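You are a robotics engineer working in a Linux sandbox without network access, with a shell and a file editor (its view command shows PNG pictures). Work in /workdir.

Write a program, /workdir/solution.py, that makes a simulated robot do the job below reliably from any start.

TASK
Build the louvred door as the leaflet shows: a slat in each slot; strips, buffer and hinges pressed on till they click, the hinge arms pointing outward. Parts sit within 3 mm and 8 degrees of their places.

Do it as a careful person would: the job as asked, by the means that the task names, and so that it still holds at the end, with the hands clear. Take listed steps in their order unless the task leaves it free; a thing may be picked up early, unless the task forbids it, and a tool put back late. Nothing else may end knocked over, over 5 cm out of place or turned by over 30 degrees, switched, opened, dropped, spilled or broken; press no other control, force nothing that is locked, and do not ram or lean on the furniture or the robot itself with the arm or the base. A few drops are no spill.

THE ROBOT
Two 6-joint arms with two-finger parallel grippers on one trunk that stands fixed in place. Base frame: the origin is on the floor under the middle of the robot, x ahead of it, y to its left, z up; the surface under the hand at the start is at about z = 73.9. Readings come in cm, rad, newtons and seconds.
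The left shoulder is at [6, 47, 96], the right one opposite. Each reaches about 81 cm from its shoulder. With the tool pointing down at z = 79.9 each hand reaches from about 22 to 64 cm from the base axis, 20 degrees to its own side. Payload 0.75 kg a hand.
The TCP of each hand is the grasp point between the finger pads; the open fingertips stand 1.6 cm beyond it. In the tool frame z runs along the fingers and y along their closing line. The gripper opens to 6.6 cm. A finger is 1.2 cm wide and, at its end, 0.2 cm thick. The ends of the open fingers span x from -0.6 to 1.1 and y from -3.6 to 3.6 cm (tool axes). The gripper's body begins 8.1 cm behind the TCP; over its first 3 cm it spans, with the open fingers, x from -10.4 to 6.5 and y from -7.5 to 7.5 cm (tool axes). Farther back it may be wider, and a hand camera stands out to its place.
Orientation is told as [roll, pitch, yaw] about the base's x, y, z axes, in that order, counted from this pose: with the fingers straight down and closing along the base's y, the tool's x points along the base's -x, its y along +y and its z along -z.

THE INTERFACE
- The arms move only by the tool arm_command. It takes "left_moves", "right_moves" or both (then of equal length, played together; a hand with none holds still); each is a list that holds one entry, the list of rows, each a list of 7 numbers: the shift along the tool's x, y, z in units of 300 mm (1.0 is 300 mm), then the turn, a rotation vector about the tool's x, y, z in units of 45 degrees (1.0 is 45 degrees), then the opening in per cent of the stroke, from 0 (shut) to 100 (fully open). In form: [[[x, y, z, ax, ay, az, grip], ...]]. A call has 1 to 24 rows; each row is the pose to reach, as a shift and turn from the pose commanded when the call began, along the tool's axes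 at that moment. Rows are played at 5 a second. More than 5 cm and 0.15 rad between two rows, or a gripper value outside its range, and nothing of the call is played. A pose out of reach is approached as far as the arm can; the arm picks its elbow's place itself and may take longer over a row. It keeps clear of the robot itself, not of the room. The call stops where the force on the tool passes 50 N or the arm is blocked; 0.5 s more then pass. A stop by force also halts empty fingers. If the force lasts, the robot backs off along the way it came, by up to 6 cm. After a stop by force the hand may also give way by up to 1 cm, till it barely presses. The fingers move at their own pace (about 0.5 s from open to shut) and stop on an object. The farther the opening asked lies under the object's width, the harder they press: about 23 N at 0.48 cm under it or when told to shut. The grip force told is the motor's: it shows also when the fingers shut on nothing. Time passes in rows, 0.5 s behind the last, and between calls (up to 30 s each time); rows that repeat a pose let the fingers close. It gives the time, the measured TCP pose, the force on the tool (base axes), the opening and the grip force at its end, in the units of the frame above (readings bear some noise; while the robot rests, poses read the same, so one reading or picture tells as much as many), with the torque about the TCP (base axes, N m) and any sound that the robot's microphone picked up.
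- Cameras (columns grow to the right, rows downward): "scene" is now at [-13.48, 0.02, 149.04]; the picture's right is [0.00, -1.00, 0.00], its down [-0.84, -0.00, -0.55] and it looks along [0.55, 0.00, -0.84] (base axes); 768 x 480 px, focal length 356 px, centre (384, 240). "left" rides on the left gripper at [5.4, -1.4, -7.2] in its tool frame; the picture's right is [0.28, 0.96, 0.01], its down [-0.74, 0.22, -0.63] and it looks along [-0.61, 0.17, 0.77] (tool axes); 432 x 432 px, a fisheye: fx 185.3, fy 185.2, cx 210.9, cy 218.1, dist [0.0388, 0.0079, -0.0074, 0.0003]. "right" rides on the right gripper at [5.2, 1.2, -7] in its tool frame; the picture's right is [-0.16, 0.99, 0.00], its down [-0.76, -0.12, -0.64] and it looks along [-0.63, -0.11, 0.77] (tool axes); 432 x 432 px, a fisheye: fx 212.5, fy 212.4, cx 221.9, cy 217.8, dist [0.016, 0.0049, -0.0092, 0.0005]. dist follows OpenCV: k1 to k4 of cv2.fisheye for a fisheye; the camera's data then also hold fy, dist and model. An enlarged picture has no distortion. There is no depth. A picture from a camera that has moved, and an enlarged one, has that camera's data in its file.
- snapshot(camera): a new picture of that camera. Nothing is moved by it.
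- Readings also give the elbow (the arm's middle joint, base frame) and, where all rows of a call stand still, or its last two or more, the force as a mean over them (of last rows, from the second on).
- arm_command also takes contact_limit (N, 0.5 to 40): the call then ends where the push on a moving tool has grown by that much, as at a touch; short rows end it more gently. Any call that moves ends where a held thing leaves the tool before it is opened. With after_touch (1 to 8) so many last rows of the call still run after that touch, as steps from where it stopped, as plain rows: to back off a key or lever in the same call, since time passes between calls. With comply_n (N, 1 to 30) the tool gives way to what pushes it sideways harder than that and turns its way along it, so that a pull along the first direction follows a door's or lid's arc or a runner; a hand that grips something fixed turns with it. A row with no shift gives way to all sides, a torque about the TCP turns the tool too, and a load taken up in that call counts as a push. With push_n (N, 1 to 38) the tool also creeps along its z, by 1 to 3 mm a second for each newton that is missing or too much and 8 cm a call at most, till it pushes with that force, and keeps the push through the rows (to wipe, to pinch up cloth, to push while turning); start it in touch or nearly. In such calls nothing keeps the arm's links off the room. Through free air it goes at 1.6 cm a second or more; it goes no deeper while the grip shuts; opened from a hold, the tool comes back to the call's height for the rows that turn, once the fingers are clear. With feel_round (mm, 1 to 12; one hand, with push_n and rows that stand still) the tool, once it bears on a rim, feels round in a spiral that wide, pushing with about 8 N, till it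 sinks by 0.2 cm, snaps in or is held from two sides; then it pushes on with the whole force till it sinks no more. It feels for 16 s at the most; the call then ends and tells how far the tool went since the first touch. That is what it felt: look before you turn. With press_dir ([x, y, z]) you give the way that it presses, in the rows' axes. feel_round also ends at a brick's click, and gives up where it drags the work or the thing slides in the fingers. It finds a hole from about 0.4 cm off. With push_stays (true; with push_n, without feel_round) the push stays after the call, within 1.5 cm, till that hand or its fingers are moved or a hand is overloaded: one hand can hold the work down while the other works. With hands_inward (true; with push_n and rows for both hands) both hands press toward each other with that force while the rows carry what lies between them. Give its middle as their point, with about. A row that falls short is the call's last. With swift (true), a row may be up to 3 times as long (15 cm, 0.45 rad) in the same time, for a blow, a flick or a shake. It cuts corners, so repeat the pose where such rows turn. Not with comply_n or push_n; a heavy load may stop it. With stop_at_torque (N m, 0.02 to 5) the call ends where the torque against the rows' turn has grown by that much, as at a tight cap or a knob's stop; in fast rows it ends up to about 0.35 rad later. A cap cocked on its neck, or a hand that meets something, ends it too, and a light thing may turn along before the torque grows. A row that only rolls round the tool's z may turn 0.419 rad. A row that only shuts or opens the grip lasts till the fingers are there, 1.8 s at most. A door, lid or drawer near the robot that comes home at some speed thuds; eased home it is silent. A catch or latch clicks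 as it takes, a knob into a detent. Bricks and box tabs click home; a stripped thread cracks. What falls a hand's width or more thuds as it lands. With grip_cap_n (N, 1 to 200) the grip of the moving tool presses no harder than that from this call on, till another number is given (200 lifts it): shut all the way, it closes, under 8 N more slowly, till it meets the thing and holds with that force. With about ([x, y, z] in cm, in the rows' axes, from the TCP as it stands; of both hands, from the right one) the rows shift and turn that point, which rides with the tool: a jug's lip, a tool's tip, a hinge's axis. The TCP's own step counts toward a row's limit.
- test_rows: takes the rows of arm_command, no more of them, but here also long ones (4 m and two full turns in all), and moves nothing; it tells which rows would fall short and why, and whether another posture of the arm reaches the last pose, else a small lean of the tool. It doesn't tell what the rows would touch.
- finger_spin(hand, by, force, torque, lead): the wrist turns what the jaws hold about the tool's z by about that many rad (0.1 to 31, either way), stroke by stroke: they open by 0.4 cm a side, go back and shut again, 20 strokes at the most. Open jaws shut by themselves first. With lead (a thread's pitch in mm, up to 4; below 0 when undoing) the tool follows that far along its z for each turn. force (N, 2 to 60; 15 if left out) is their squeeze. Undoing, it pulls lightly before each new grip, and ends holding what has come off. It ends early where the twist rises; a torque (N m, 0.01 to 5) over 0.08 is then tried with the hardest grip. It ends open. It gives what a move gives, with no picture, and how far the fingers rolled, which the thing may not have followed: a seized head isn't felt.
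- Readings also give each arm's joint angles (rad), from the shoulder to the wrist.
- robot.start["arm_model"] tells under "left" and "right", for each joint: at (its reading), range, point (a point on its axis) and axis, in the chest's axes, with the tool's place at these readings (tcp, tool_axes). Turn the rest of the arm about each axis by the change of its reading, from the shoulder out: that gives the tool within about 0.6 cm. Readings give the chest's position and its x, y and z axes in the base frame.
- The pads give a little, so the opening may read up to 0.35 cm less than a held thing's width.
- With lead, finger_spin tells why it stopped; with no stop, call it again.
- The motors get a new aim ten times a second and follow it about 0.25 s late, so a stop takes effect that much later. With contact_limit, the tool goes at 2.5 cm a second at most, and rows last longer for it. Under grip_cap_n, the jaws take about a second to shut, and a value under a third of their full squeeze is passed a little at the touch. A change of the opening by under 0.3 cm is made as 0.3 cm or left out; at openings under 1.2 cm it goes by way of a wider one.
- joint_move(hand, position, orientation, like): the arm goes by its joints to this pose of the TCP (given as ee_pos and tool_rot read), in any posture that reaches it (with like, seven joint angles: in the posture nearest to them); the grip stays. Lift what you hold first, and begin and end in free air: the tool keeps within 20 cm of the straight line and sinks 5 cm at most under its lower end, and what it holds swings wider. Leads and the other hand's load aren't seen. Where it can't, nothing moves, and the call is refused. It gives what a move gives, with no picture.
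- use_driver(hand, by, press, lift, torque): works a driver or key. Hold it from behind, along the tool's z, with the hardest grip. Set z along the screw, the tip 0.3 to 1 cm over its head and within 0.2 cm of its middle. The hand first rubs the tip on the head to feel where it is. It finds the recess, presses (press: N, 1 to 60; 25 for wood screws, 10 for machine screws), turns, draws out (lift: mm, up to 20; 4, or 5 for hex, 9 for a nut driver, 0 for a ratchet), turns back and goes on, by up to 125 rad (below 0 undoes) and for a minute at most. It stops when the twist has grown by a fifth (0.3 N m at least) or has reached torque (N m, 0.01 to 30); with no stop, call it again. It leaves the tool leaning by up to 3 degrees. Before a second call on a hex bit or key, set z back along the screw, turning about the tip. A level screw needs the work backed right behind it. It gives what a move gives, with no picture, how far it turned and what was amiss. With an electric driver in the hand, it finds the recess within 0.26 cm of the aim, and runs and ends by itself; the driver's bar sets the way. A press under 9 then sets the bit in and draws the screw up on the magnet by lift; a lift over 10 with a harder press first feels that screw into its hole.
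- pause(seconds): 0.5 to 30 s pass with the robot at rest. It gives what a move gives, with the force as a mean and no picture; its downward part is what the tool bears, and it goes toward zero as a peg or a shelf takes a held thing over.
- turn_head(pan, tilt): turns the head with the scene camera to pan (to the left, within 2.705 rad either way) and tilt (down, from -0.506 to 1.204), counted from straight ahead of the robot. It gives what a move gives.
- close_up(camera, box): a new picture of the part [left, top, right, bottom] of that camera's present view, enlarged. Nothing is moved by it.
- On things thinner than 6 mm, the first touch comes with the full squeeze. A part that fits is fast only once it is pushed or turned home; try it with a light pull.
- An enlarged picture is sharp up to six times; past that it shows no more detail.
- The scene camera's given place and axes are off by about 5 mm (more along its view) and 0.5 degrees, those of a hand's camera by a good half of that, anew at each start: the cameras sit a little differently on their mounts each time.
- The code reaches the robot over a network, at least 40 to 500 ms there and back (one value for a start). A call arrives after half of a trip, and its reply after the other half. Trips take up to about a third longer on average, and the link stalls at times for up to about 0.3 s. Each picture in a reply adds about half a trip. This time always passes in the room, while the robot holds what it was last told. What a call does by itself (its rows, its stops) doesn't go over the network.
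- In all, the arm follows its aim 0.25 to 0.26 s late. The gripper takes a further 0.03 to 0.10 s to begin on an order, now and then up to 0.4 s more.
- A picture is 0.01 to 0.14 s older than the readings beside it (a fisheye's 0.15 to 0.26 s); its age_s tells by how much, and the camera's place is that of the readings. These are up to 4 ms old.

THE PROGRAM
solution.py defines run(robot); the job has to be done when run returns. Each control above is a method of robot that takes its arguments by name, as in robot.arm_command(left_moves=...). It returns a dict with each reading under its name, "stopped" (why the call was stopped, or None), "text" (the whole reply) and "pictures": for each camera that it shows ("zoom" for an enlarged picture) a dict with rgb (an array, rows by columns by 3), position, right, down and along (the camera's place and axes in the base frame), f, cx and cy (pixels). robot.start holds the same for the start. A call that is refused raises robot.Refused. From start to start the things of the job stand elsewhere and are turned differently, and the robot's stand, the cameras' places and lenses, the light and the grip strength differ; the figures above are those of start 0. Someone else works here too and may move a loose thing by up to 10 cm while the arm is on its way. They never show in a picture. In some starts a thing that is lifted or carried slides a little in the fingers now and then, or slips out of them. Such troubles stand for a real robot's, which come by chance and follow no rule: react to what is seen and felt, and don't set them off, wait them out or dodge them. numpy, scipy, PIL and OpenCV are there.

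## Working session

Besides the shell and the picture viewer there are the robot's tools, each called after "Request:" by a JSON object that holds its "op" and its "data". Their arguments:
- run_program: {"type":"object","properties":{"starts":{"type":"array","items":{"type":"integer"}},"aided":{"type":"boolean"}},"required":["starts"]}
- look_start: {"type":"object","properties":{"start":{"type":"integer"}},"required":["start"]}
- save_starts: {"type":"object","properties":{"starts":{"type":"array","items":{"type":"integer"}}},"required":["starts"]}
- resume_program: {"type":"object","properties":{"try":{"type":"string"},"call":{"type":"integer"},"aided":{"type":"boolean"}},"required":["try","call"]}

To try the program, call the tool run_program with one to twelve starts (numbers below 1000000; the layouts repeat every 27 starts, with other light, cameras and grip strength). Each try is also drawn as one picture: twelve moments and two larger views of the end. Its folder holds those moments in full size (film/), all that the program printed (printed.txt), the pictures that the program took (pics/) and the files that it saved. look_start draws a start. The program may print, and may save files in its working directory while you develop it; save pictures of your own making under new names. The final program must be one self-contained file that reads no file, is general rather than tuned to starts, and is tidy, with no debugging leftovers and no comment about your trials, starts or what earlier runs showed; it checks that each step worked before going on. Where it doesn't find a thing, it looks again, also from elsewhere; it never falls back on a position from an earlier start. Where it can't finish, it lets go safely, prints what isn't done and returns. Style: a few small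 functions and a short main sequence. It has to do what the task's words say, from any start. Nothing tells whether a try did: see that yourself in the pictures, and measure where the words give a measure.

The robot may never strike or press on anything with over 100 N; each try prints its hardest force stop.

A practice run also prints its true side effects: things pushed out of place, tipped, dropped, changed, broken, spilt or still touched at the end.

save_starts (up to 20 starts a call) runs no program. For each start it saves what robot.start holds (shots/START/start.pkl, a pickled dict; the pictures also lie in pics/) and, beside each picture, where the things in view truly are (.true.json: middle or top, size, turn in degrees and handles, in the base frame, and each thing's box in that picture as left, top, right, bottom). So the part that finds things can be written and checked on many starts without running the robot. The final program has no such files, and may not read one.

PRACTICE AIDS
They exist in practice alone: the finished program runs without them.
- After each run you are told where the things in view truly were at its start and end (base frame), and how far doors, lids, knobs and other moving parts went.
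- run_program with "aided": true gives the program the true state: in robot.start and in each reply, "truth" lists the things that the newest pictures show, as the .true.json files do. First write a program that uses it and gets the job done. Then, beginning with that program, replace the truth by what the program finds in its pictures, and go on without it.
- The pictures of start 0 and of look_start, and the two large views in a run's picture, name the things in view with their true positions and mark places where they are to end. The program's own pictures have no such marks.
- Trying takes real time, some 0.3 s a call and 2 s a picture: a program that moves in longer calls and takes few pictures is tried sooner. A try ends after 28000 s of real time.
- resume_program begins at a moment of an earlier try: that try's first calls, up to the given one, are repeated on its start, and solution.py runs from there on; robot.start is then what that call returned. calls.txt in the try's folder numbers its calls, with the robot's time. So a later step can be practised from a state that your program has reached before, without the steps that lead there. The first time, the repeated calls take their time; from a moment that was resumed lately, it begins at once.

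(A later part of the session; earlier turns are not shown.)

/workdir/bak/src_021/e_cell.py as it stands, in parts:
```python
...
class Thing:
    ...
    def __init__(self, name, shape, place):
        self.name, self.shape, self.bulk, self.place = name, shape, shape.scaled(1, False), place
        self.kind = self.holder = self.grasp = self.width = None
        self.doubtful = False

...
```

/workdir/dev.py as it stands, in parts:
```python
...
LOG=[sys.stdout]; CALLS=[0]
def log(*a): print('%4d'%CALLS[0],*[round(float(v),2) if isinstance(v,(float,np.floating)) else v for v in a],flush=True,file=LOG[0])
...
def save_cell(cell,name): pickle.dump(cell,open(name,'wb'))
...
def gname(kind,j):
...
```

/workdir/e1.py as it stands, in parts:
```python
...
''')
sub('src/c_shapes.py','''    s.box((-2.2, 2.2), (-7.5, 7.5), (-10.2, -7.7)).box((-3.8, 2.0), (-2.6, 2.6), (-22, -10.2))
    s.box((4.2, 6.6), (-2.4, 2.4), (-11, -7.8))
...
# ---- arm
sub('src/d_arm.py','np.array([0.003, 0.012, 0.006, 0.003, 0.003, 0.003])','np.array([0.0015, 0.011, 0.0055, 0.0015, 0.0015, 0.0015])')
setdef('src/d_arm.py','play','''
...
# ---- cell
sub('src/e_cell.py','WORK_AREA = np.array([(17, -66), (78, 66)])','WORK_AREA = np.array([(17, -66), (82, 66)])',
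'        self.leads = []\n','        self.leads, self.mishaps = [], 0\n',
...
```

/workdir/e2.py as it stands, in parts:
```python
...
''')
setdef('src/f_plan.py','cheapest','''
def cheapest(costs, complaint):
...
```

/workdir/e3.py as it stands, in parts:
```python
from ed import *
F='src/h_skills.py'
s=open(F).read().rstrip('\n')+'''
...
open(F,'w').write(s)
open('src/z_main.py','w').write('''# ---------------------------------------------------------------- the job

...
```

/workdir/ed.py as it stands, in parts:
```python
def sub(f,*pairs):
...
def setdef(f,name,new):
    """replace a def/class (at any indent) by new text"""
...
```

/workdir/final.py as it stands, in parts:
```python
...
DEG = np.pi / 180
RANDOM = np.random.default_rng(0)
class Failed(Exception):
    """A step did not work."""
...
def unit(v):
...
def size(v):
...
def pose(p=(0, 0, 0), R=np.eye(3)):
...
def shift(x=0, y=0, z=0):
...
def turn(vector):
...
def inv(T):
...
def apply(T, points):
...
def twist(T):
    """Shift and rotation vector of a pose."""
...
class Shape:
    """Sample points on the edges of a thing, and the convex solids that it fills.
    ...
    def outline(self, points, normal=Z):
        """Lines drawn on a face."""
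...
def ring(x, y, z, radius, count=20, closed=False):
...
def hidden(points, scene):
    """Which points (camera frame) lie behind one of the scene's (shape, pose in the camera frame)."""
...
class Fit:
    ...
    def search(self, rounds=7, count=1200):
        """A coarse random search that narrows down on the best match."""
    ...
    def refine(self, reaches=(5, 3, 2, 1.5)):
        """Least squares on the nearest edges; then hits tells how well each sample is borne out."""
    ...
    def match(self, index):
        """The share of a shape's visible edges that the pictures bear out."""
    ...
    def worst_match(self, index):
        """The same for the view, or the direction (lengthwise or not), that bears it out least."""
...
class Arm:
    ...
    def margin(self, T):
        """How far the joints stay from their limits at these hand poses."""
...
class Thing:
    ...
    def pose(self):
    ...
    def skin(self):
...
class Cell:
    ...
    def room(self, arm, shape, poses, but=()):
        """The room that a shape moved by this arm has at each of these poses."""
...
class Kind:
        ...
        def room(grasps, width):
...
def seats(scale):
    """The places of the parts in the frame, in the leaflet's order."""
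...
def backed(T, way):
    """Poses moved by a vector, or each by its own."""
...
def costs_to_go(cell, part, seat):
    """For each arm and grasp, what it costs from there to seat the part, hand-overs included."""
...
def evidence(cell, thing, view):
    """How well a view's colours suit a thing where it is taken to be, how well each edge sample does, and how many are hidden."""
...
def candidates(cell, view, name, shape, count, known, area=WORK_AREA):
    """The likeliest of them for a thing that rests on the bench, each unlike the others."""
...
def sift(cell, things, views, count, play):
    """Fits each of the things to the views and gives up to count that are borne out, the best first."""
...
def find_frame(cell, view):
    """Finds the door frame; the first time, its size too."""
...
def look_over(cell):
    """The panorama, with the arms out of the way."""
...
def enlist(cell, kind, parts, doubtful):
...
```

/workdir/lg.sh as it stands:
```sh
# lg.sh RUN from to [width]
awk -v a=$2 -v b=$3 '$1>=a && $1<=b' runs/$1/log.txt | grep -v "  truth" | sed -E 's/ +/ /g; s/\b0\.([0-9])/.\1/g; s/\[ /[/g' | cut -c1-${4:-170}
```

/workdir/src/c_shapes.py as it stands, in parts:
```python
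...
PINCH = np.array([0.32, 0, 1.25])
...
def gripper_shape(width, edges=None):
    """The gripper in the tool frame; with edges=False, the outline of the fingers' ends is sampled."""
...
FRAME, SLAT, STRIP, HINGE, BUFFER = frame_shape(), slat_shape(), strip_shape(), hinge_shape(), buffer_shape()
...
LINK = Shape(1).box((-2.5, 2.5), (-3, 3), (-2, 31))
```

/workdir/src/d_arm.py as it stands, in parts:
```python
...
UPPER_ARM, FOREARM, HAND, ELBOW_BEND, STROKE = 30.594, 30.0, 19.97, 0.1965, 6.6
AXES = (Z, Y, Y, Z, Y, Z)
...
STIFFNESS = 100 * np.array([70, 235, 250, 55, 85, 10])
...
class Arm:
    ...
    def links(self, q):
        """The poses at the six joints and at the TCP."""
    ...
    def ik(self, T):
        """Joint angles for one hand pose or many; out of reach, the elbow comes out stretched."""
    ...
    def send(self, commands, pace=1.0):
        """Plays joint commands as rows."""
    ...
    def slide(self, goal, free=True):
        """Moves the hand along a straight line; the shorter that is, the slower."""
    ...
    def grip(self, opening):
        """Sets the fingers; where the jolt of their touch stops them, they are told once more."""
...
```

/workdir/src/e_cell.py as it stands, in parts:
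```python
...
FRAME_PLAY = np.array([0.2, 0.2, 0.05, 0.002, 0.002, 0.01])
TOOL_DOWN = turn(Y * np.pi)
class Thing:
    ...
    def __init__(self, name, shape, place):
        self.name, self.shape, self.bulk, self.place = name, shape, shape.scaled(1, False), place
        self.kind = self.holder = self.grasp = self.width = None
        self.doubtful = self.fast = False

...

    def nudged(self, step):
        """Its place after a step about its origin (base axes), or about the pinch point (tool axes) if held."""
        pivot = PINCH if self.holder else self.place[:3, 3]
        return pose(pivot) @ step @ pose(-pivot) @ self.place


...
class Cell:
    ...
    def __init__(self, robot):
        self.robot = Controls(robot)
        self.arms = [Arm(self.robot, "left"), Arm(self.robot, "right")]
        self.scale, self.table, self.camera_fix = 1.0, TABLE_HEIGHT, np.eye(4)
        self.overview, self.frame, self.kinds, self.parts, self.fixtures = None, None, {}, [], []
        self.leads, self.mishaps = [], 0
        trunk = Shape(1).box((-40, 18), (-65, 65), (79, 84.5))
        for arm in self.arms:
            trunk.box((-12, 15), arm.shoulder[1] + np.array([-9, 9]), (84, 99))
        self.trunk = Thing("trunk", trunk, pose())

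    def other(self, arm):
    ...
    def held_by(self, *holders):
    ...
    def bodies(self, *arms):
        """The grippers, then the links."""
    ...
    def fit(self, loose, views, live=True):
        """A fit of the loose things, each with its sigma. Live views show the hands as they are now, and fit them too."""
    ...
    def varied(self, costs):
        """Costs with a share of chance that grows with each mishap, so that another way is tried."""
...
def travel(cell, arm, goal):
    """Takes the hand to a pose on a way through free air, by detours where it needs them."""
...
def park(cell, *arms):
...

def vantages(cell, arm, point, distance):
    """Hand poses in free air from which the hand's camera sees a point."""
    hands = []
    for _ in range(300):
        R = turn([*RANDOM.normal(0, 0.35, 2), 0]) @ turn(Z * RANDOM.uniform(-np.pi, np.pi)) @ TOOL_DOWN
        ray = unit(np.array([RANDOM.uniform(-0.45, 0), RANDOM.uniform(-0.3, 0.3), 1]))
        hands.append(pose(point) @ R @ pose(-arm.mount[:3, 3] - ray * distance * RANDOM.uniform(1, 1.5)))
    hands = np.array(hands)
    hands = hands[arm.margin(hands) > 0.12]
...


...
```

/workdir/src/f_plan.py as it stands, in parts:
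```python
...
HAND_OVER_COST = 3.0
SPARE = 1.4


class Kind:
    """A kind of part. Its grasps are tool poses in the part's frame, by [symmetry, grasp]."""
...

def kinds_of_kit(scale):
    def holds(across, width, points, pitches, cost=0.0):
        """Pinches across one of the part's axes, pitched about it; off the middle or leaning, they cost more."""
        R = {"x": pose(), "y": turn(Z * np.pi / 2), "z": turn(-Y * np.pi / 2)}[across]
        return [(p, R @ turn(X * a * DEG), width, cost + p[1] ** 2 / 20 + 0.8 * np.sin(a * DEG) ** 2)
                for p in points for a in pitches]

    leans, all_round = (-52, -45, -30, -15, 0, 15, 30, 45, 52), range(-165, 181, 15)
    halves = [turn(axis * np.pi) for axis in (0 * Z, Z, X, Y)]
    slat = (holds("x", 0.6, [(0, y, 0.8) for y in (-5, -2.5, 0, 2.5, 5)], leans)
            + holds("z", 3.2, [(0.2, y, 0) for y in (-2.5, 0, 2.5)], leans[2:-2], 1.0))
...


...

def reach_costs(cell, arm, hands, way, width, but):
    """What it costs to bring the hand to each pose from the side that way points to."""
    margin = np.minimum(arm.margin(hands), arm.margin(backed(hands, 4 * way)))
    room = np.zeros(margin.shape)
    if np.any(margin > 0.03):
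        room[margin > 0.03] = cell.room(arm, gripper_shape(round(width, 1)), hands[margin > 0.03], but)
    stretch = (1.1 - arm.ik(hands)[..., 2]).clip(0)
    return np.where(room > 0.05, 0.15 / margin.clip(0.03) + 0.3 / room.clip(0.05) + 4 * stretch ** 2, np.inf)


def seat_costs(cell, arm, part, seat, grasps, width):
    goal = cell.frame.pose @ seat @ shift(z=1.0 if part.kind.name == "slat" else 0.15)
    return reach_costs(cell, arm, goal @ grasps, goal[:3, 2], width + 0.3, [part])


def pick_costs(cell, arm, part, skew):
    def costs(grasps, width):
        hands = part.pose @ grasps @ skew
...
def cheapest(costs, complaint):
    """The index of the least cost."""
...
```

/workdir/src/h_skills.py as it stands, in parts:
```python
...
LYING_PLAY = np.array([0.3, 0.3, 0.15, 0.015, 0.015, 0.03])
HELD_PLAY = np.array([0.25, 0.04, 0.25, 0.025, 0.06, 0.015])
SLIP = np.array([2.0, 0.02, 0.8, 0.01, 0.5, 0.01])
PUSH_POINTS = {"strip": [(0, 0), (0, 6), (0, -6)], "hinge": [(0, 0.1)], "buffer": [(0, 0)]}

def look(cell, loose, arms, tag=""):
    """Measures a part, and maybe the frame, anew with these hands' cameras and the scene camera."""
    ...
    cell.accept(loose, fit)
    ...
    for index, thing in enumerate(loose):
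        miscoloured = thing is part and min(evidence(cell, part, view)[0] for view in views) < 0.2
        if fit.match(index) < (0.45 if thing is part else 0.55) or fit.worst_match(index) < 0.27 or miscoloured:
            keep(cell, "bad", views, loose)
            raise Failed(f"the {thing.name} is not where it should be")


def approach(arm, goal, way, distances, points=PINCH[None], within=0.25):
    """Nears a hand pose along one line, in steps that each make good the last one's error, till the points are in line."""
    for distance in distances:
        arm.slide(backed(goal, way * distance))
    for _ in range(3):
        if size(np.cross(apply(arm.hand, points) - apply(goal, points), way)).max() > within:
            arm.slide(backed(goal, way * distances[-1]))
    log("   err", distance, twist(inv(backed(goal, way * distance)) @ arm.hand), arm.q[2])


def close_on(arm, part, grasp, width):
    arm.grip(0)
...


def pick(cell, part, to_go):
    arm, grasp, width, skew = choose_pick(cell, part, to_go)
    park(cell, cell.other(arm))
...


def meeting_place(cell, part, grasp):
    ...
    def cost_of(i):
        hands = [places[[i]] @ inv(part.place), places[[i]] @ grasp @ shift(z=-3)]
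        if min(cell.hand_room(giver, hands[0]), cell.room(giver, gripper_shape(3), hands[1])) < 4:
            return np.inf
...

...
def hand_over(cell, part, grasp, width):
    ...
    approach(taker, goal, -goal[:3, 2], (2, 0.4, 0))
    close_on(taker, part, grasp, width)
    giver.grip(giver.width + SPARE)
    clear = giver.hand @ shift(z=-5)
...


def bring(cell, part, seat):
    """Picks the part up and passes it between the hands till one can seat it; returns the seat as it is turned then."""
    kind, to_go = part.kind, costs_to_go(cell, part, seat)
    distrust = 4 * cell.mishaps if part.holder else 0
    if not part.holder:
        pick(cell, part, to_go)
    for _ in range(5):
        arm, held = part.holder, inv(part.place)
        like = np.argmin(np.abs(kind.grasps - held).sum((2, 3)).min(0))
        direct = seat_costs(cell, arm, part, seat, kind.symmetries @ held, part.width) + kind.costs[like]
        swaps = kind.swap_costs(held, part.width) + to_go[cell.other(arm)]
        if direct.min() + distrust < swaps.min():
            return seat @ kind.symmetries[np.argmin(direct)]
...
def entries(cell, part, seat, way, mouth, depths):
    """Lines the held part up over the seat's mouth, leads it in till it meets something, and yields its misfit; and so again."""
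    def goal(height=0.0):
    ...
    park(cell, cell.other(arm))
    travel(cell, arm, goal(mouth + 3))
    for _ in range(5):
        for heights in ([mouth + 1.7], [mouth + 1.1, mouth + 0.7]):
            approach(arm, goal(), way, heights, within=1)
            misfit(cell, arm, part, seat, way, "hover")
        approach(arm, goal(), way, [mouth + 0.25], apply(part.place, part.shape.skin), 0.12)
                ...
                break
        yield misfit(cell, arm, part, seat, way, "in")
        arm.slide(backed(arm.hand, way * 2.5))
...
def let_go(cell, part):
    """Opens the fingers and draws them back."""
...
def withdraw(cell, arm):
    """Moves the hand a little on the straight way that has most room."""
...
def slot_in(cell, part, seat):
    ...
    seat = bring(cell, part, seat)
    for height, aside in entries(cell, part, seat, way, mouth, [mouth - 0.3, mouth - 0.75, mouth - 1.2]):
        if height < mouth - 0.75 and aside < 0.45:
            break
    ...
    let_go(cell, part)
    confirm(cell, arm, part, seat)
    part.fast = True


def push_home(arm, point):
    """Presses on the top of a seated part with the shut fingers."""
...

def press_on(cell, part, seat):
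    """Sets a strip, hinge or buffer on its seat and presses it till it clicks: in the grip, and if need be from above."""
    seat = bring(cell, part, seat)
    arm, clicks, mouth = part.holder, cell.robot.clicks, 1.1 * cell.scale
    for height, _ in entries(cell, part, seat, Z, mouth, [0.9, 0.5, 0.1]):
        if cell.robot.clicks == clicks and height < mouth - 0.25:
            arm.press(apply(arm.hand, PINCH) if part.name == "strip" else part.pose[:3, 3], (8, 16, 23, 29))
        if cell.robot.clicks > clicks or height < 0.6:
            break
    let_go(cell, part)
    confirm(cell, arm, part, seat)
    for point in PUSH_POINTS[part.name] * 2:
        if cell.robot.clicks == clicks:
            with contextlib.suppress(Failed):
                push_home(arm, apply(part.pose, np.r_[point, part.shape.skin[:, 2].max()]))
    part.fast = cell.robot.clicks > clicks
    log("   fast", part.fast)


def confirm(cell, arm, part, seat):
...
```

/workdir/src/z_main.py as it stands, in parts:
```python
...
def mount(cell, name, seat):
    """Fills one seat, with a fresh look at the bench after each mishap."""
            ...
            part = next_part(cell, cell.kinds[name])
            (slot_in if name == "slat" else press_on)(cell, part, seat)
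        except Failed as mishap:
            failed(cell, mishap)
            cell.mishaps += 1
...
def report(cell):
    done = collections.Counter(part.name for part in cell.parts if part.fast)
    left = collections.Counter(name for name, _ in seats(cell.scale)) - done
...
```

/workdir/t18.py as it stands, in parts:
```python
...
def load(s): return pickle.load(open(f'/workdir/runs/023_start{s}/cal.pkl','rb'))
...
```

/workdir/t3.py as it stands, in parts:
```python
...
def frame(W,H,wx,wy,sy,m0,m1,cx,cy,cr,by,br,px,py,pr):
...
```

View /workdir/v.png

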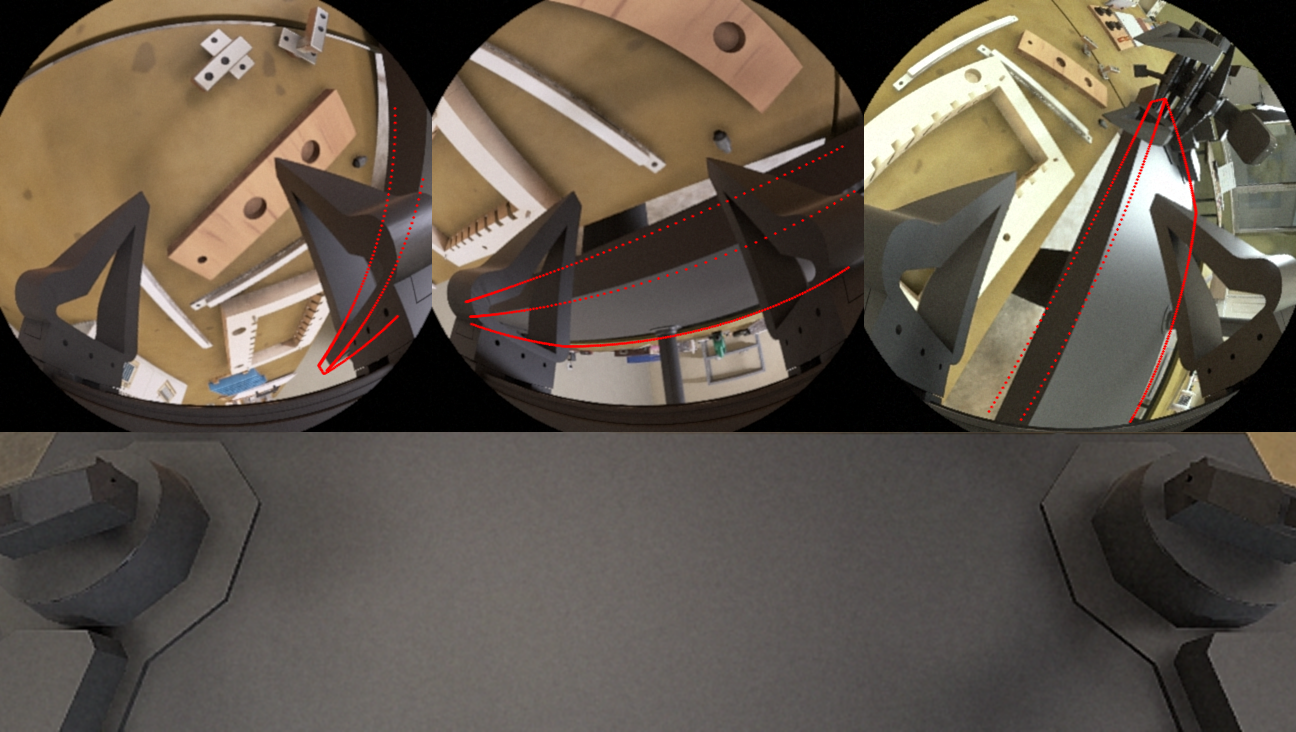

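```bash
cd /workdir && cat > t30.py <<'EOF'
from dev import *
for s in (7,1,5):
  cell,zoom,pano,rec,truth=pickle.load(open(f'runs/023_start{s}/cal.pkl','rb'))
  V=[v for r in rec for v in (r[2] if isinstance(r[2],(list,tuple)) else r[2].values())]
  for z0,W in ((84,V+[cell.overview]),(78,V)):
    E=Shape(1); E.outline([(18,-36,z0),(18,36,z0)],unit(np.array([1,0,1.])))
    f=Fit(W,lambda x:[[(E,inv(v.eye)@shift(x[0],0,x[1]))]+[(b,inv(v.eye)@T) for b,T in v.bodies] for v in W],[1,1.]).search().refine()
    print(s,len(W),f.x+[18,z0],round(f.match(0),2),cell.arms[0].shoulder)
EOF
python t30.py; cat > t31.py <<'EOF'
from dev import *
cell=pickle.load(open('runs/027_start14/cell57.pkl','rb')); K=cell.kinds['slat']; part=cell.parts[0]; print(twist(cell.frame.pose),cell.table)
for tilt in (0,8,15):
  seat=seats(cell.scale)[0][1]; goal=cell.frame.pose@seat
  for d in (1.5,2.7,4.2):
    G=goal@shift(z=d-1.2)@turn(-Y*tilt*DEG)@shift(z=1.2); out=[]
    for arm in cell.arms:
        H=(G@K.grasps[:,K.widths<1]).reshape(-1,4,4); m=arm.margin(H); r=cell.room(arm,gripper_shape(.9),H,[part]); out.append((r[m>.03].max().round(2),))
    print(tilt,d,out)
EOF
python t31.py
```

```text
7 29 [18.18  83.862] 0.41 [ 6.01 47.01 95.99]
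7 28 [17.971 77.569] 0.4 [ 6.01 47.01 95.99]
1 28 [17.687 82.121] 0.29 [ 6.01 46.99 96.  ]
1 27 [17.6   73.608] 0.3 [ 6.01 46.99 96.  ]
5 29 [17.718 84.114] 0.29 [ 6. 47. 96.]
5 28 [16.6   76.537] 0.31 [ 6. 47. 96.]
[40.574  6.84  78.146  0.     0.     3.032] 74.54884466397267
0 1.5 [(np.float64(-0.88),), (np.float64(-2.06),)]
0 2.7 [(np.float64(-1.2),), (np.float64(-2.07),)]
0 4.2 [(np.float64(-1.15),), (np.float64(-1.15),)]
8 1.5 [(np.float64(-0.07),), (np.float64(-0.85),)]
8 2.7 [(np.float64(-0.05),), (np.float64(-0.64),)]
8 4.2 [(np.float64(0.59),), (np.float64(0.59),)]
15 1.5 [(np.float64(0.67),), (np.float64(0.14),)]
15 2.7 [(np.float64(0.79),), (np.float64(0.79),)]
15 4.2 [(np.float64(1.99),), (np.float64(1.99),)]
```

```bash
cd /workdir && cat > t32.py <<'EOF'
from dev import *
for s in (10,17):
    f=sorted(glob.glob(f'runs/027_start{s}/k*_about.pkl'))[-1]; cell,views,name,area=pickle.load(open(f,'rb')); K=cell.kinds[name]; cell.mishaps=0
    LOG[0]=open('/dev/null','w')
    things=[t for v in views for t in candidates(cell,v,name,K.shape,10,cell.things(),area)]; part=sift(cell,things,views,1,CLOSE_PLAY)[0]; enlist(cell,K,[part],False)
    save_cell(cell,f'hard{s}.pkl')
    print(s,f,part.pose[:3,3],'axis',part.pose[:3,2],[t.skin[t.skin[:,2]<cell.table+.1][[0]].round()[0,:2].tolist() for t in cell.fixtures if t.name=='backdrop'])
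    for but in ('none','backdrop','hinge','frame'):
        B=[part]+[t for t in cell.things() if t.name==but]; out=[]
        for arm in cell.arms:
          for amp in (.4,.8):
            best=-9
            for i in range(25):
                sk=pose(PINCH)@turn(RANDOM.uniform(-1,1,3)*[amp,.15,amp])@pose(-PINCH); H=(part.pose@K.grasps@sk).reshape(-1,4,4); W=np.tile(K.widths,24)
                ok=np.minimum(arm.margin(H),arm.margin(backed(H,4*Z)))>.03
                for w in np.unique(W):
                    if (ok&(W==w)).any(): best=max(best,cell.room(arm,gripper_shape(round(w+SPARE,1)),H[ok&(W==w)],B).max())
            out.append(round(float(best),2))
        print('  without',but,out)
    tg=costs_to_go(cell,part,seats(cell.scale)[-1][1]); print('  to_go',[(np.isfinite(v).sum(),v.min().round(1)) for v in tg.values()])
EOF
python t32.py; python mont.py v.png 1 0.36 $(ls runs/027_start10/f*_about.jpg | tail -1) $(ls runs/027_start17/f*_about.jpg | tail -1)
```

```text
10 runs/027_start10/k1059_about.pkl [58.83  -3.768 74.874] axis [ 0.985 -0.174  0.006] [[71.0, -93.0], [85.0, -77.0], [92.0, -19.0], [60.0, 24.0], [83.0, 79.0], [75.0, 88.0], [64.0, 85.0]]
  without none [-9.0, -1.76, -0.66, -0.72]
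  without backdrop [-9.0, -1.63, -0.68, -0.69]
  without hinge [-9.0, -1.65, -0.55, -0.29]
  without frame [-9.0, -1.28, -0.36, -0.45]
  to_go [(np.int64(19), np.float64(0.9)), (np.int64(19), np.float64(1.0))]
17 runs/027_start17/k1066_about.pkl [ 58.348 -13.768  74.333] axis [-0.957  0.285 -0.057] [[72.0, -92.0], [85.0, -78.0], [58.0, -19.0], [94.0, 29.0], [85.0, 80.0], [74.0, 81.0], [69.0, 91.0]]
  without none [-9.0, -9.0, -0.02, 0.04]
  without backdrop [-9.0, -9.0, 0.34, 0.35]
  without hinge [-9.0, -9.0, -0.12, -0.0]
  without frame [-9.0, -9.0, 0.23, 0.24]
  to_go [(np.int64(18), np.float64(0.9)), (np.int64(18), np.float64(1.5))]
```

View /workdir/v.png

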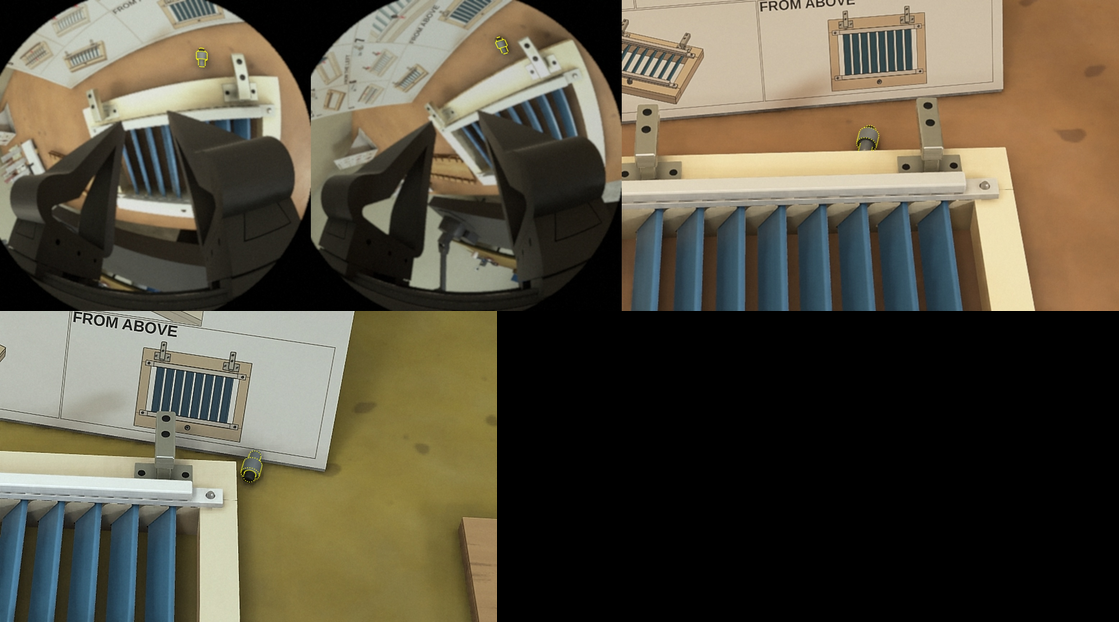

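```bash
cd /workdir; sh lg.sh 027_start18 795 860 130 | grep -v "hover\| find \|frame" | head -48
```

```text
 796 err 2.82 [-.005 .09 -.099 -.002 .003 .007] 1.86
 799 misfit 2.8 .14 [-.038 .129 2.795 .011 .003 -.001]
 801 err 1.82 [.024 -.152 .087 .005 .002 -.011] 1.85
 804 misfit 1.77 .22 [-.017 -.194 1.751 -.019 -.006 -.005]
 806 err 1.37 [.039 .031 .084 -.002 .002 .002] 1.85
 807 rel .9 [.066 -.023 .883 -.001 -.001 .005] [-3.4 -2.2 4.2]
 808 rel .5 [.016 -.036 .507 -.003 -.003 .001] [-5.1 -3.1 6. ]
 809 rel .1 [.045 .05 .088 .001 -.004 -.001] [-7.1 -4.2 6.1]
 812 look in [.78] 29/43 51/58 w69 | 78/110 53/61 w69 like .82 [.04 -0. -.06 0. -.03 -0. ] [.01 .04 .01 0. 0. -0. ]
 812 misfit .12 .09 [.044 .026 .095 .004 -.033 .003]
 812 press 8 10.04 False [36.374 -17.957 78.247]
 813 press 16 17.0 False [36.419 -17.957 78.257]
 814 press 23 23.09 False [36.472 -17.975 78.148]
 815 press 29 29.75 False [36.458 -17.936 78.082]
 822 look seated [.8] 36/49 63/74 w74 | 103/145 58/67 w68 like 1.0 [.03 -0. .08 -0. .01 -0. ] [-.01 -0. .01 -0. 0. 0. ]
 822 misfit .08 .04 [-.016 -.03 .072 .005 -.003 -.001]
 827 err .3 [.16 .061 .02 -.004 .001 -.001] 1.86
 828 press 6 9.77 False [32.461 -9.912 81.311]
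 829 press 14 4.52 False [32.635 -9.991 80.837]
 830 press 22 4.43 False [32.342 -10.215 80.04 ]
 831 press 28 4.25 False [31.953 -10.588 79.16 ]
 832 press 32 5.77 False [31.717 -10.81 78.674]
 833 press 35 10.85 False [31.714 -10.794 78.684]
 834 press 38 13.94 False [31.751 -10.746 78.72 ]
 835 press 41 18.87 False [31.796 -10.76 78.729]
 844 err .3 [.013 -.058 -.007 .003 .001 .002] 1.86
 845 press 6 9.14 False [32.385 -9.874 81.102]
 846 press 14 5.09 False [32.289 -9.925 80.742]
 847 press 22 5.92 False [31.962 -10.223 79.726]
 848 press 28 4.43 False [31.683 -10.499 79.098]
 849 press 32 7.88 False [31.544 -10.655 78.685]
 850 press 35 12.59 False [31.544 -10.655 78.685]
 851 press 38 14.58 False [31.574 -10.721 78.669]
 852 press 41 19.05 False [31.605 -10.679 78.731]
 855 fast False
```

```bash
cd /workdir && for s in 10 13 15 16 17 18; do grep -B2 "FAILED the.*not where" runs/027_start$s/log.txt | grep " look " | sed -E "s/^/$s /; s/ +/ /g; s/\b0\.([0-9])/.\1/g" | cut -c1-140; done; sh lg.sh 027_start10 62 100 150 | grep -v "find [shb][tiuo]"
```

```text
10 236 look taken [.8] 92/117 26/44 112/123 w62 like .2 [-.05 .03 -.05 .03 0. .01]
13 81 look meet [.82] 30/44 79/110 120/126 w68 like .19 [ .21 -.05 .2 -.01 0. -.01]
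15 842 look hover [.7] 50/75 36/46 w68 | 205/239 153/205 w74 like .2 [ .03 -0. -.04 -.01 -.01 0. ] [-.06 .04 0. -0. 0. 0. ]
15 857 look hover [.72] 52/75 36/46 w70 | 214/248 186/236 w78 like .17 [-0. -0. -0. -.01 0. 0. ] [-.03 -.01 .03 -0. 0. 0. ]
15 872 look hover [.71] 50/73 36/47 w67 | 216/257 186/234 w79 like .18 [ .01 -0. .02 -0. .01 0. ] [-.02 -.01 .02 -0. 0. 0. ]
16 275 look meet [.91] 43/56 87/94 119/123 w76 like .11 [-.05 .01 -.07 0. 0. -0. ]
16 295 look meet [.89] 47/57 96/114 120/124 w81 like .03 [-.32 0. -.14 0. -.04 -0. ]
16 398 look meet [.84] 49/64 97/119 113/123 w75 like .15 [-.02 .01 -.08 .02 -.01 -.01]
16 431 look taken [.83] 91/106 26/40 107/124 w66 like .13 [-.01 .02 -.01 -0. -0. -0. ]
17 143 look meet [.85] 41/57 75/88 115/124 w72 like .14 [-.12 .01 -.12 0. 0. -0. ]
17 164 look meet [.87] 41/57 93/107 118/124 w73 like .17 [ .01 0. -0. 0. -0. 0. ]
17 264 look meet [.86] 43/58 76/90 115/123 w74 like .15 [-.06 .01 -.08 -.01 -0. -0. ]
17 515 look hover [.95] 73/75 72/75 w89 | 230/268 357/372 w85 like .13 [-.1 0. -.01 .01 -0. 0. ] [ 0. -0. -0. -0. 0. 0.]
18 504 look meet [.85] 33/41 94/118 115/124 w78 like .14 [-.29 0. -.23 .01 -.07 -0. ]
 63 look pick [.88] 93/112 102/108 w82 like .96 [-0. -0. -0. -0. -0. -0.]
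 67 err 0 [.015 -.092 -.078 -.001 -.003 .006] 1.99
 68 closed .51 .6
 69 TEXT ['stopped in row 8 (left hand): the held thing left the tool; the commanded pose is now the measured one'] []
 69 FAILED the left arm stopped: stopped in row 8 (left hand): the held thing left the tool; the commanded pose is now the measured one
 80 frame [.29, .31, .71, .91] 1.04
 80 find racked slat 8 ['*91', '*90', '*89', '*89', '*89', '*88', '*87', '*75', '48', '46', '46'] [35.2 33.9 76.9] [37.3 43. 76.8] [33.8 27.8 76.9]
 80 pick left w0.6 at [0. -2.6 .8] z[0. 0. -1.] x[-0. -1. -0.] 6.17 0 [0. 0. 0.]
 85 look pick [.92] 91/100 65/68 w89 like .99 [-.02 -0. .01 -0. -0. -0. ]
 89 err 0 [-.002 -.065 .002 .004 .002 .005] 2.17
 90 closed .51 .6
 94 look lifted [.86] 68/83 59/62 w71 like .85 [-.06 -.03 -.16 -0. -.01 0. ]
 94 swap w0.6 at [0. 0. .8] z[0. -.3 -1. ] x[-0. -1. .3] inf 5.17
```

```bash
cd /workdir && cp -r src bak/src_027 && cat > e4.py <<'EOF'
from ed import *
setdef('src/d_arm.py','press','''
    def press(self, point, most):
        """Presses a point straight down, harder and harder, till there is a click. Each joint gives its own share."""
        rest, clicks, first = self.command, self.robot.clicks, self.hand[:3, 3]
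        levers = np.array([np.cross(point - T[:3, 3], -Z) @ T[:3, :3] @ axis for T, axis in zip(self.links(self.q), AXES)])
        with contextlib.suppress(Failed):
            for force in most * np.array([0.2, 0.42, 0.6, 0.73, 0.83, 0.92, 1]):
                felt = size(self.reply.get(self.name + "_mean force", self.reply[self.name + "_contact_force"]))
                log("   press", force, felt, self.robot.clicks > clicks, self.hand[:3, 3] - first)
                if self.robot.clicks > clicks or felt > 45 or size(self.hand[:3, 3] - first) > 1.2:
                    break
                self.send([rest + force * levers / STIFFNESS] * 3)
            self.send([rest])
''')
F='src/e_cell.py'
sub(F,'(-65, 65), (79, 84.5))','(-65, 65), (77, 84.3))')
setdef(F,'hand_room','''
    def hand_room(self, arm, hands):
        """The same for the gripper as it is, with what it holds, and for the forearm."""
        forearms = np.array([arm.links(q)[2] for q in arm.ik(hands)]).reshape(-1, 4, 4)
        moved = [(gripper_shape(round(arm.width, 1)), hands), (LINK, forearms)]
        moved += [(part.bulk, hands @ part.place) for part in self.held_by(arm)]
        return np.min([self.room(arm, shape, poses) for shape, poses in moved], 0)
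''')
setdef(F,'vantages','''
def vantages(cell, arm, point, distance, tilt=0.35, count=300):
    """Hand poses in free air from which the hand's camera sees a point."""
    hands = []
    for _ in range(count):
        R = turn([*RANDOM.normal(0, tilt, 2), 0]) @ turn(Z * RANDOM.uniform(-np.pi, np.pi)) @ TOOL_DOWN
        ray = unit(np.array([RANDOM.uniform(-0.45, 0), RANDOM.uniform(-0.3, 0.3), 1]))
        hands.append(pose(point) @ R @ pose(-arm.mount[:3, 3] - ray * distance * RANDOM.uniform(1, 1.5)))
    hands = np.array(hands)
    hands = hands[arm.margin(hands) > 0.12]
    return hands[cell.hand_room(arm, hands) > 5]
''')
F='src/f_plan.py'
sub(F,'SPARE = 1.4\n','AWKWARD_COST = 18.0\nSPARE = 1.4\nPick = collections.namedtuple("Pick", "cost arm grasp width skew")\n',
'''def kinds_of_kit(scale):
    def holds(across, width, points, pitches, cost=0.0):
        """Pinches across one of the part's axes, pitched about it; off the middle or leaning, they cost more."""
        R = {"x": pose(), "y": turn(Z * np.pi / 2), "z": turn(-Y * np.pi / 2)}[across]
        return [(p, R @ turn(X * a * DEG), width, cost + p[1] ** 2 / 20 + 0.8 * np.sin(a * DEG) ** 2)
                for p in points for a in pitches]

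''','''def holds(across, width, points, pitches, cost=0.0):
    """Pinches across one of a part's axes, pitched about it; off the middle or leaning, they cost more."""
    R = {"x": pose(), "y": turn(Z * np.pi / 2), "z": turn(-Y * np.pi / 2)}[across]
    return [(p, R @ turn(X * a * DEG), width, cost + p[1] ** 2 / 20 + 0.8 * np.sin(a * DEG) ** 2)
            for p in points for a in pitches]


def kinds_of_kit(scale):
''')
setdef(F,'reach_costs','''
def reach_costs(cell, arm, hands, way, width, but):
    """What it costs to bring the hand to each pose from the side that way points to. To graze something costs much."""
    margin = np.minimum(arm.margin(hands), arm.margin(backed(hands, 4 * way)))
    room = np.full(margin.shape, -np.inf)
    room[margin > 0.03] = cell.room(arm, gripper_shape(round(width, 1)), hands[margin > 0.03], but)
    tight = 0.3 / room.clip(0.05) + (room < 0.05) * (AWKWARD_COST - 50 * room.clip(-1))
    stretch = (1.1 - arm.ik(hands)[..., 2]).clip(0)
    return np.where(room > -0.25, 0.15 / margin.clip(0.03) + tight + 4 * stretch ** 2, np.inf)
''')
setdef(F,'seat_costs','''
def seat_costs(cell, arm, part, seat, grasps, width):
    """A slat is let go before it is home, and is held by its faces for that, so that no finger is under it."""
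    slat = part.kind.name == "slat"
    goal = cell.frame.pose @ seat @ shift(z=1.0 if slat else 0.15)
    return reach_costs(cell, arm, goal @ grasps, goal[:3, 2], width + 0.3, [part]) + (np.inf if slat and width > 1 else 0)
''')
setdef(F,'choose_pick','''
def choose_pick(cell, part, to_go, tries=60):
    """The best way to pick a part up; where it is hard to get at, the hand is skewed against the grasp."""
    skews, costs, later = [], [], np.array([[cell.varied(to_go[arm])] for arm in cell.arms])
    for attempt in range(tries):
        angles = RANDOM.uniform(-1, 1, 3) * [0.4, 0.15, 0.4] * min(1, 4 * attempt / tries)
        skews.append(pose(PINCH) @ turn(angles) @ pose(-PINCH))
        costs.append([pick_costs(cell, arm, part, skews[-1]) for arm in cell.arms] + later + 12 * size(angles[::2]))
        if np.min(costs) <= later.min() + 12 + attempt / 6:
            break
    attempt, side, symmetry, index = np.unravel_index(np.argmin(costs), np.shape(costs))
    log("pick", cell.arms[side].name, gname(part.kind, index), np.min(costs), attempt, twist(skews[attempt])[3:])
    return Pick(np.min(costs), cell.arms[side], part.kind.grasps[symmetry, index], part.kind.widths[index], skews[attempt])
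''')
F='src/h_skills.py'
sub(F,'''PUSH_POINTS = {"strip": [(0, 0), (0, 6), (0, -6)], "hinge": [(0, 0.1)], "buffer": [(0, 0)]}''',
'''PUSH_POINTS = {"strip": [(0, y, 1.55) for y in (0, 6, -6, 0)], "hinge": [(0, 0.2, 2.88)] * 3, "buffer": [(0, 0, 1.2)] * 3}''',
'''        miscoloured = thing is part and min(evidence(cell, part, view)[0] for view in views) < 0.2
        if fit.match(index) < (0.45 if thing is part else 0.55) or fit.worst_match(index) < 0.27 or miscoloured:
''','''        colours = min([0.7] + [evidence(cell, thing, view)[0] for view in views]) if thing is not cell.frame else 0.35
        if fit.match(index) + 0.3 * colours < 0.65 or fit.worst_match(index) < 0.27:
''',
'''    for distance in distances:
        arm.slide(backed(goal, way * distance))
''','''    for distance in distances:
        arm.slide(backed(goal, way * distance))
        if (arm.hand - goal)[:3, 3] @ way - distance > (1.3 if distance == distances[0] else 0.75):
            raise Failed(f"something is in the {arm.name} hand's way")
''')
setdef(F,'close_on','''
def close_on(arm, part, width):
    arm.grip(0)
    log("closed", arm.width, width)
    if not width - 0.45 < arm.width < width + 0.6:
        raise Failed(f"the {part.kind.name} is not between the {arm.name} fingers")
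''')
setdef(F,'pick','''
def take_hold(cell, thing, pick):
    """Takes the open hand over a thing that lies somewhere, looks at it, and closes the fingers on it."""
    park(cell, cell.other(pick.arm))
    pick.arm.grip(pick.width + SPARE)
    travel(cell, pick.arm, backed(thing.pose @ pick.grasp @ pick.skew, 4 * Z))
    expected = thing.pose[:3, 3]
    look(cell, {thing: LYING_PLAY}, [pick.arm], "pick")
    if size(thing.pose[:3, 3] - expected) > 0.8:
        raise Failed(f"the {thing.name} has been moved")
    approach(pick.arm, thing.pose @ pick.grasp @ pick.skew, Z, (2.6, 1.6, 0.5, 0))
    close_on(pick.arm, thing, pick.width)


def pick_up(cell, part, pick):
    if not np.isfinite(pick.cost):
        raise Failed(f"no hand can get at the {part.kind.name}")
    take_hold(cell, part, pick)
    part.taken(pick.arm, pick.grasp, pick.width)
    pick.arm.slide(backed(pick.arm.hand, 5 * Z))
    look(cell, {part: HELD_PLAY}, [pick.arm], "lifted")


def frame_moves(cell):
    """Places close by to which the door frame can be drawn by an end rail, each with the hold for that."""
    def room(place):
        return min(cell.room(cell.arms[0], thing.bulk, backed(place @ inv(frame.pose) @ thing.pose, 0.6 * Z)[None], door)[0] for thing in door)

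    frame, moves = cell.frame, []
    door = [frame] + cell.held_by(frame)
    for end in (-1, 1):
        frame.kind = Kind("frame", 1, FRAME, cell.scale, [pose()], holds("x", 3.0, [(15 * end, 0, -0.5)], range(-45, 46, 15)))
        hold = choose_pick(cell, frame, dict.fromkeys(cell.arms, frame.kind.costs))
        for along, aside, _ in ring(0, 0, 0, 1, 8):
            place = frame.pose @ shift(3 * along - 12 * end) @ turn(Z * 0.2 * aside) @ shift(12 * end)
            if hold.cost < AWKWARD_COST and hold.arm.margin(place @ hold.grasp @ hold.skew) > 0.03 and room(place) > room(frame.pose) - 0.1:
                moves.append((place, hold))
    return moves


def make_room(cell, part, seat, cost):
    """Draws the door frame a little aside, if the part is then much easier to fetch and seat than at this cost."""
    park(cell, *cell.arms)
    frame, first, moves, costs = cell.frame, cell.frame.place, frame_moves(cell), []
    for place, _ in moves:
        frame.place = place
        costs.append(choose_pick(cell, part, costs_to_go(cell, part, seat), 20).cost)
    frame.place = first
    log("make room", cost, np.round(costs))
    if min(costs, default=np.inf) < cost - AWKWARD_COST / 2:
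        place, hold = moves[np.argmin(costs)]
        take_hold(cell, frame, hold)
        hold.arm.slide(place @ inv(frame.place) @ hold.arm.hand, free=False)
        frame.place = place
        hold.arm.grip(hold.width + SPARE)
        withdraw(cell, hold.arm)
        find_frame(cell, look_over(cell))
''')
sub(F,'''    close_on(taker, part, grasp, width)
''','''    close_on(taker, part, width)
    part.taken(taker, grasp, width)
''',
'''    kind, to_go = part.kind, costs_to_go(cell, part, seat)
    distrust = 4 * cell.mishaps if part.holder else 0
    if not part.holder:
        pick(cell, part, to_go)
''','''    kind, to_go = part.kind, costs_to_go(cell, part, seat)
    distrust = 4 * cell.mishaps if part.holder else 0
    if not part.holder:
        pick = choose_pick(cell, part, to_go)
        if pick.cost > AWKWARD_COST:
            make_room(cell, part, seat, pick.cost)
            to_go = costs_to_go(cell, part, seat)
            pick = choose_pick(cell, part, to_go)
        pick_up(cell, part, pick)
''')
sub('src/e_cell.py','''    def nudged(self, step):''','''    def taken(self, arm, grasp, width):
        self.name, self.holder, self.place, self.grasp, self.width = self.kind.name, arm, inv(grasp), grasp, width

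    def nudged(self, step):''')
setdef(F,'misfit','''
def post_witness(cell, part):
    """Sets the free hand where its camera sees the held part from the side, which the holding hand's own does not."""
    def merit(hand):
        back = inv(hand @ witness.mount)
        points = apply(back, part.skin)
        scene = [(shape, back @ T) for shape, T in cell.bodies(part.holder) + [(gripper_shape(STROKE), hand)]]
        seen = ~hidden(points, scene) & (unit(points)[:, 2] > 0.65)
        return np.mean(seen * (0.3 + np.abs(unit(points) @ (back @ part.holder.hand)[:3, 1])) / size(points))

    witness = cell.other(part.holder)
    hands = [hand for distance in (16, 24) for hand in vantages(cell, witness, part.skin.mean(0) - 3 * Z, distance, 0.6, 1200)]
    if hands:
        log("witness", len(hands), 100 * max(map(merit, hands)))
        witness.grip(STROKE)
        travel(cell, witness, max(hands, key=merit))


def misfit(cell, part, seat, way, tag=""):
    """Measures by eye how far the part lies from its seat at most: along the way in, and across it."""
    look(cell, {part: HELD_PLAY if part.holder else LYING_PLAY, cell.frame: FRAME_PLAY}, cell.arms, tag)
    offsets = part.skin - apply(cell.frame.pose @ seat, part.shape.skin)
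    log("   misfit", np.abs(offsets @ way).max(), size(np.cross(offsets, way)).max(), twist(inv(cell.frame.pose @ seat) @ part.pose))
    return np.abs(offsets @ way).max(), size(np.cross(offsets, way)).max()
''')
sub(F,'leads it in till it meets something, and yields its misfit; and so again.','leads it in till it meets something, and yields; and so again.',
'''    travel(cell, arm, goal(mouth + 3))
''','''    travel(cell, arm, goal(mouth + 3))
    post_witness(cell, part)
''','misfit(cell, arm, part, seat, way, "hover")','misfit(cell, part, seat, way, "hover")',
'        yield misfit(cell, arm, part, seat, way, "in")','        yield',
'''    for height, aside in entries(cell, part, seat, way, mouth, [mouth - 0.3, mouth - 0.75, mouth - 1.2]):
''','''    for _ in entries(cell, part, seat, way, mouth, [mouth - 0.3, mouth - 0.75, mouth - 1.2]):
        height, aside = misfit(cell, part, seat, way, "in")
''','''    confirm(cell, arm, part, seat)
    part.fast = True
''','''    confirm(cell, part, seat)
''')
setdef(F,'push_home','''
def push_home(cell, arm, part, seat, point):
    """Presses on a seated part with the shut fingers, as upright as the arm allows. The buffer's tip goes between them."""
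    def onto_point(hand):
        ends = apply(hand, FINGER_END)
        return backed(hand, apply(part.pose, np.array(point)) - ends[ends[:, 2] < ends[:, 2].min() + 0.15].mean(0))

    hands = np.array([onto_point(turn(k * np.cross(Z, arm.hand[:3, 2])) @ arm.hand) for k in np.linspace(1.1, 0, 6)])
    hand = hands[cheapest(reach_costs(cell, arm, hands, Z, 2, [part]) + np.arange(6), f"no hand can press the {part.name}")]
    arm.grip(2 if part.name == "buffer" else 0)
    travel(cell, arm, backed(hand, 2.5 * Z))
    confirm(cell, part, seat)
    approach(arm, onto_point(hand), Z, (1.5, 0.7, 0.25), within=0.12)
    arm.grip(0)
    arm.slide(onto_point(hand), free=False)
    arm.press(apply(part.pose, np.array(point)), 42)
    arm.grip(2)
    withdraw(cell, arm)
''')
setdef(F,'press_on','''
def press_on(cell, part, seat):
    """Sets a strip, hinge or buffer on its seat and presses it till it clicks: in the grip, and if need be from above."""
    def clicked():
        return cell.robot.clicks > clicks

    seat = bring(cell, part, seat)
    arm, clicks, mouth = part.holder, cell.robot.clicks, 1.1 * cell.scale
    for _ in entries(cell, part, seat, Z, mouth, [0.9, 0.5, 0.1]):
        if clicked() or misfit(cell, part, seat, Z, "in")[0] < mouth - 0.35:
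            break
    arm.press(apply(arm.hand, PINCH) if part.name == "strip" else part.pose[:3, 3], IN_GRIP_FORCE)
    let_go(cell, part)
    for point in PUSH_POINTS[part.name]:
        if not clicked():
            push_home(cell, arm, part, seat, point)
    if not clicked():
        raise Failed(f"the {part.name} does not click home")
''')
setdef(F,'confirm','''
def confirm(cell, part, seat):
    """Checks by eye that a part that has been let go sits in its seat."""
    part.place = cell.frame.pose @ seat
    if max(misfit(cell, part, seat, Z, "seated")) > 0.6:
        raise Failed(f"the {part.name} does not sit in its seat")
''')
sub(F,'PUSH_POINTS = ','IN_GRIP_FORCE = 38\nPUSH_POINTS = ')
sub('src/c_shapes.py','PINCH = ','FINGER_END = np.array([(-0.17, 0, 1.63), (0.8, 0, 1.63)])\nPINCH = ')
sub('src/e_cell.py','self.doubtful = self.fast = False','self.doubtful = False')
sub('src/z_main.py','''press_on)(cell, part, seat)
''','''press_on)(cell, part, seat)
            part.holder, part.place = cell.frame, seat
''','for part in cell.parts if part.fast)','for part in cell.held_by(cell.frame))')
EOF
python e4.py && python build.py && cat > t33.py <<'EOF'
from dev import *
import dev
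dev.park=lambda *a:None
class Stop(Exception): pass
def th(cell,thing,pick): print('hold',pick.arm.name,round(pick.cost,1)); raise Stop
dev.take_hold=th
lg=dev.log; dev.log=lambda *a: a[0]!='pick' and lg(*a)
for f,i in (('hard10.pkl',12),('hard17.pkl',12),('runs/027_start14/cell57.pkl',0)):
    cell=pickle.load(open(f,'rb')); cell.mishaps=0; name,seat=seats(cell.scale)[i]; part=[p for p in cell.parts if p.kind.name==name][0]; t=time.time()
    for a in cell.arms: a.read=a.ik(shift(24,54*a.side,110)@TOOL_DOWN)
    p=choose_pick(cell,part,costs_to_go(cell,part,seat))
    try: make_room(cell,part,seat,p.cost)
    except Stop: pass
    print('%.0fs'%(time.time()-t))
EOF
python t33.py
```

```text
1779 lines
undefined set() unused {'run'}
   0 make room inf [inf inf inf inf inf inf inf inf inf inf 62. inf inf]
hold right 0.8
11s
   0 make room 13.61 [ 9.  5.  8. 17. 48. inf  8.  5. 13. 36.]
13s
   0 make room inf [inf inf inf inf  4.]
hold left 0.5
2s
```

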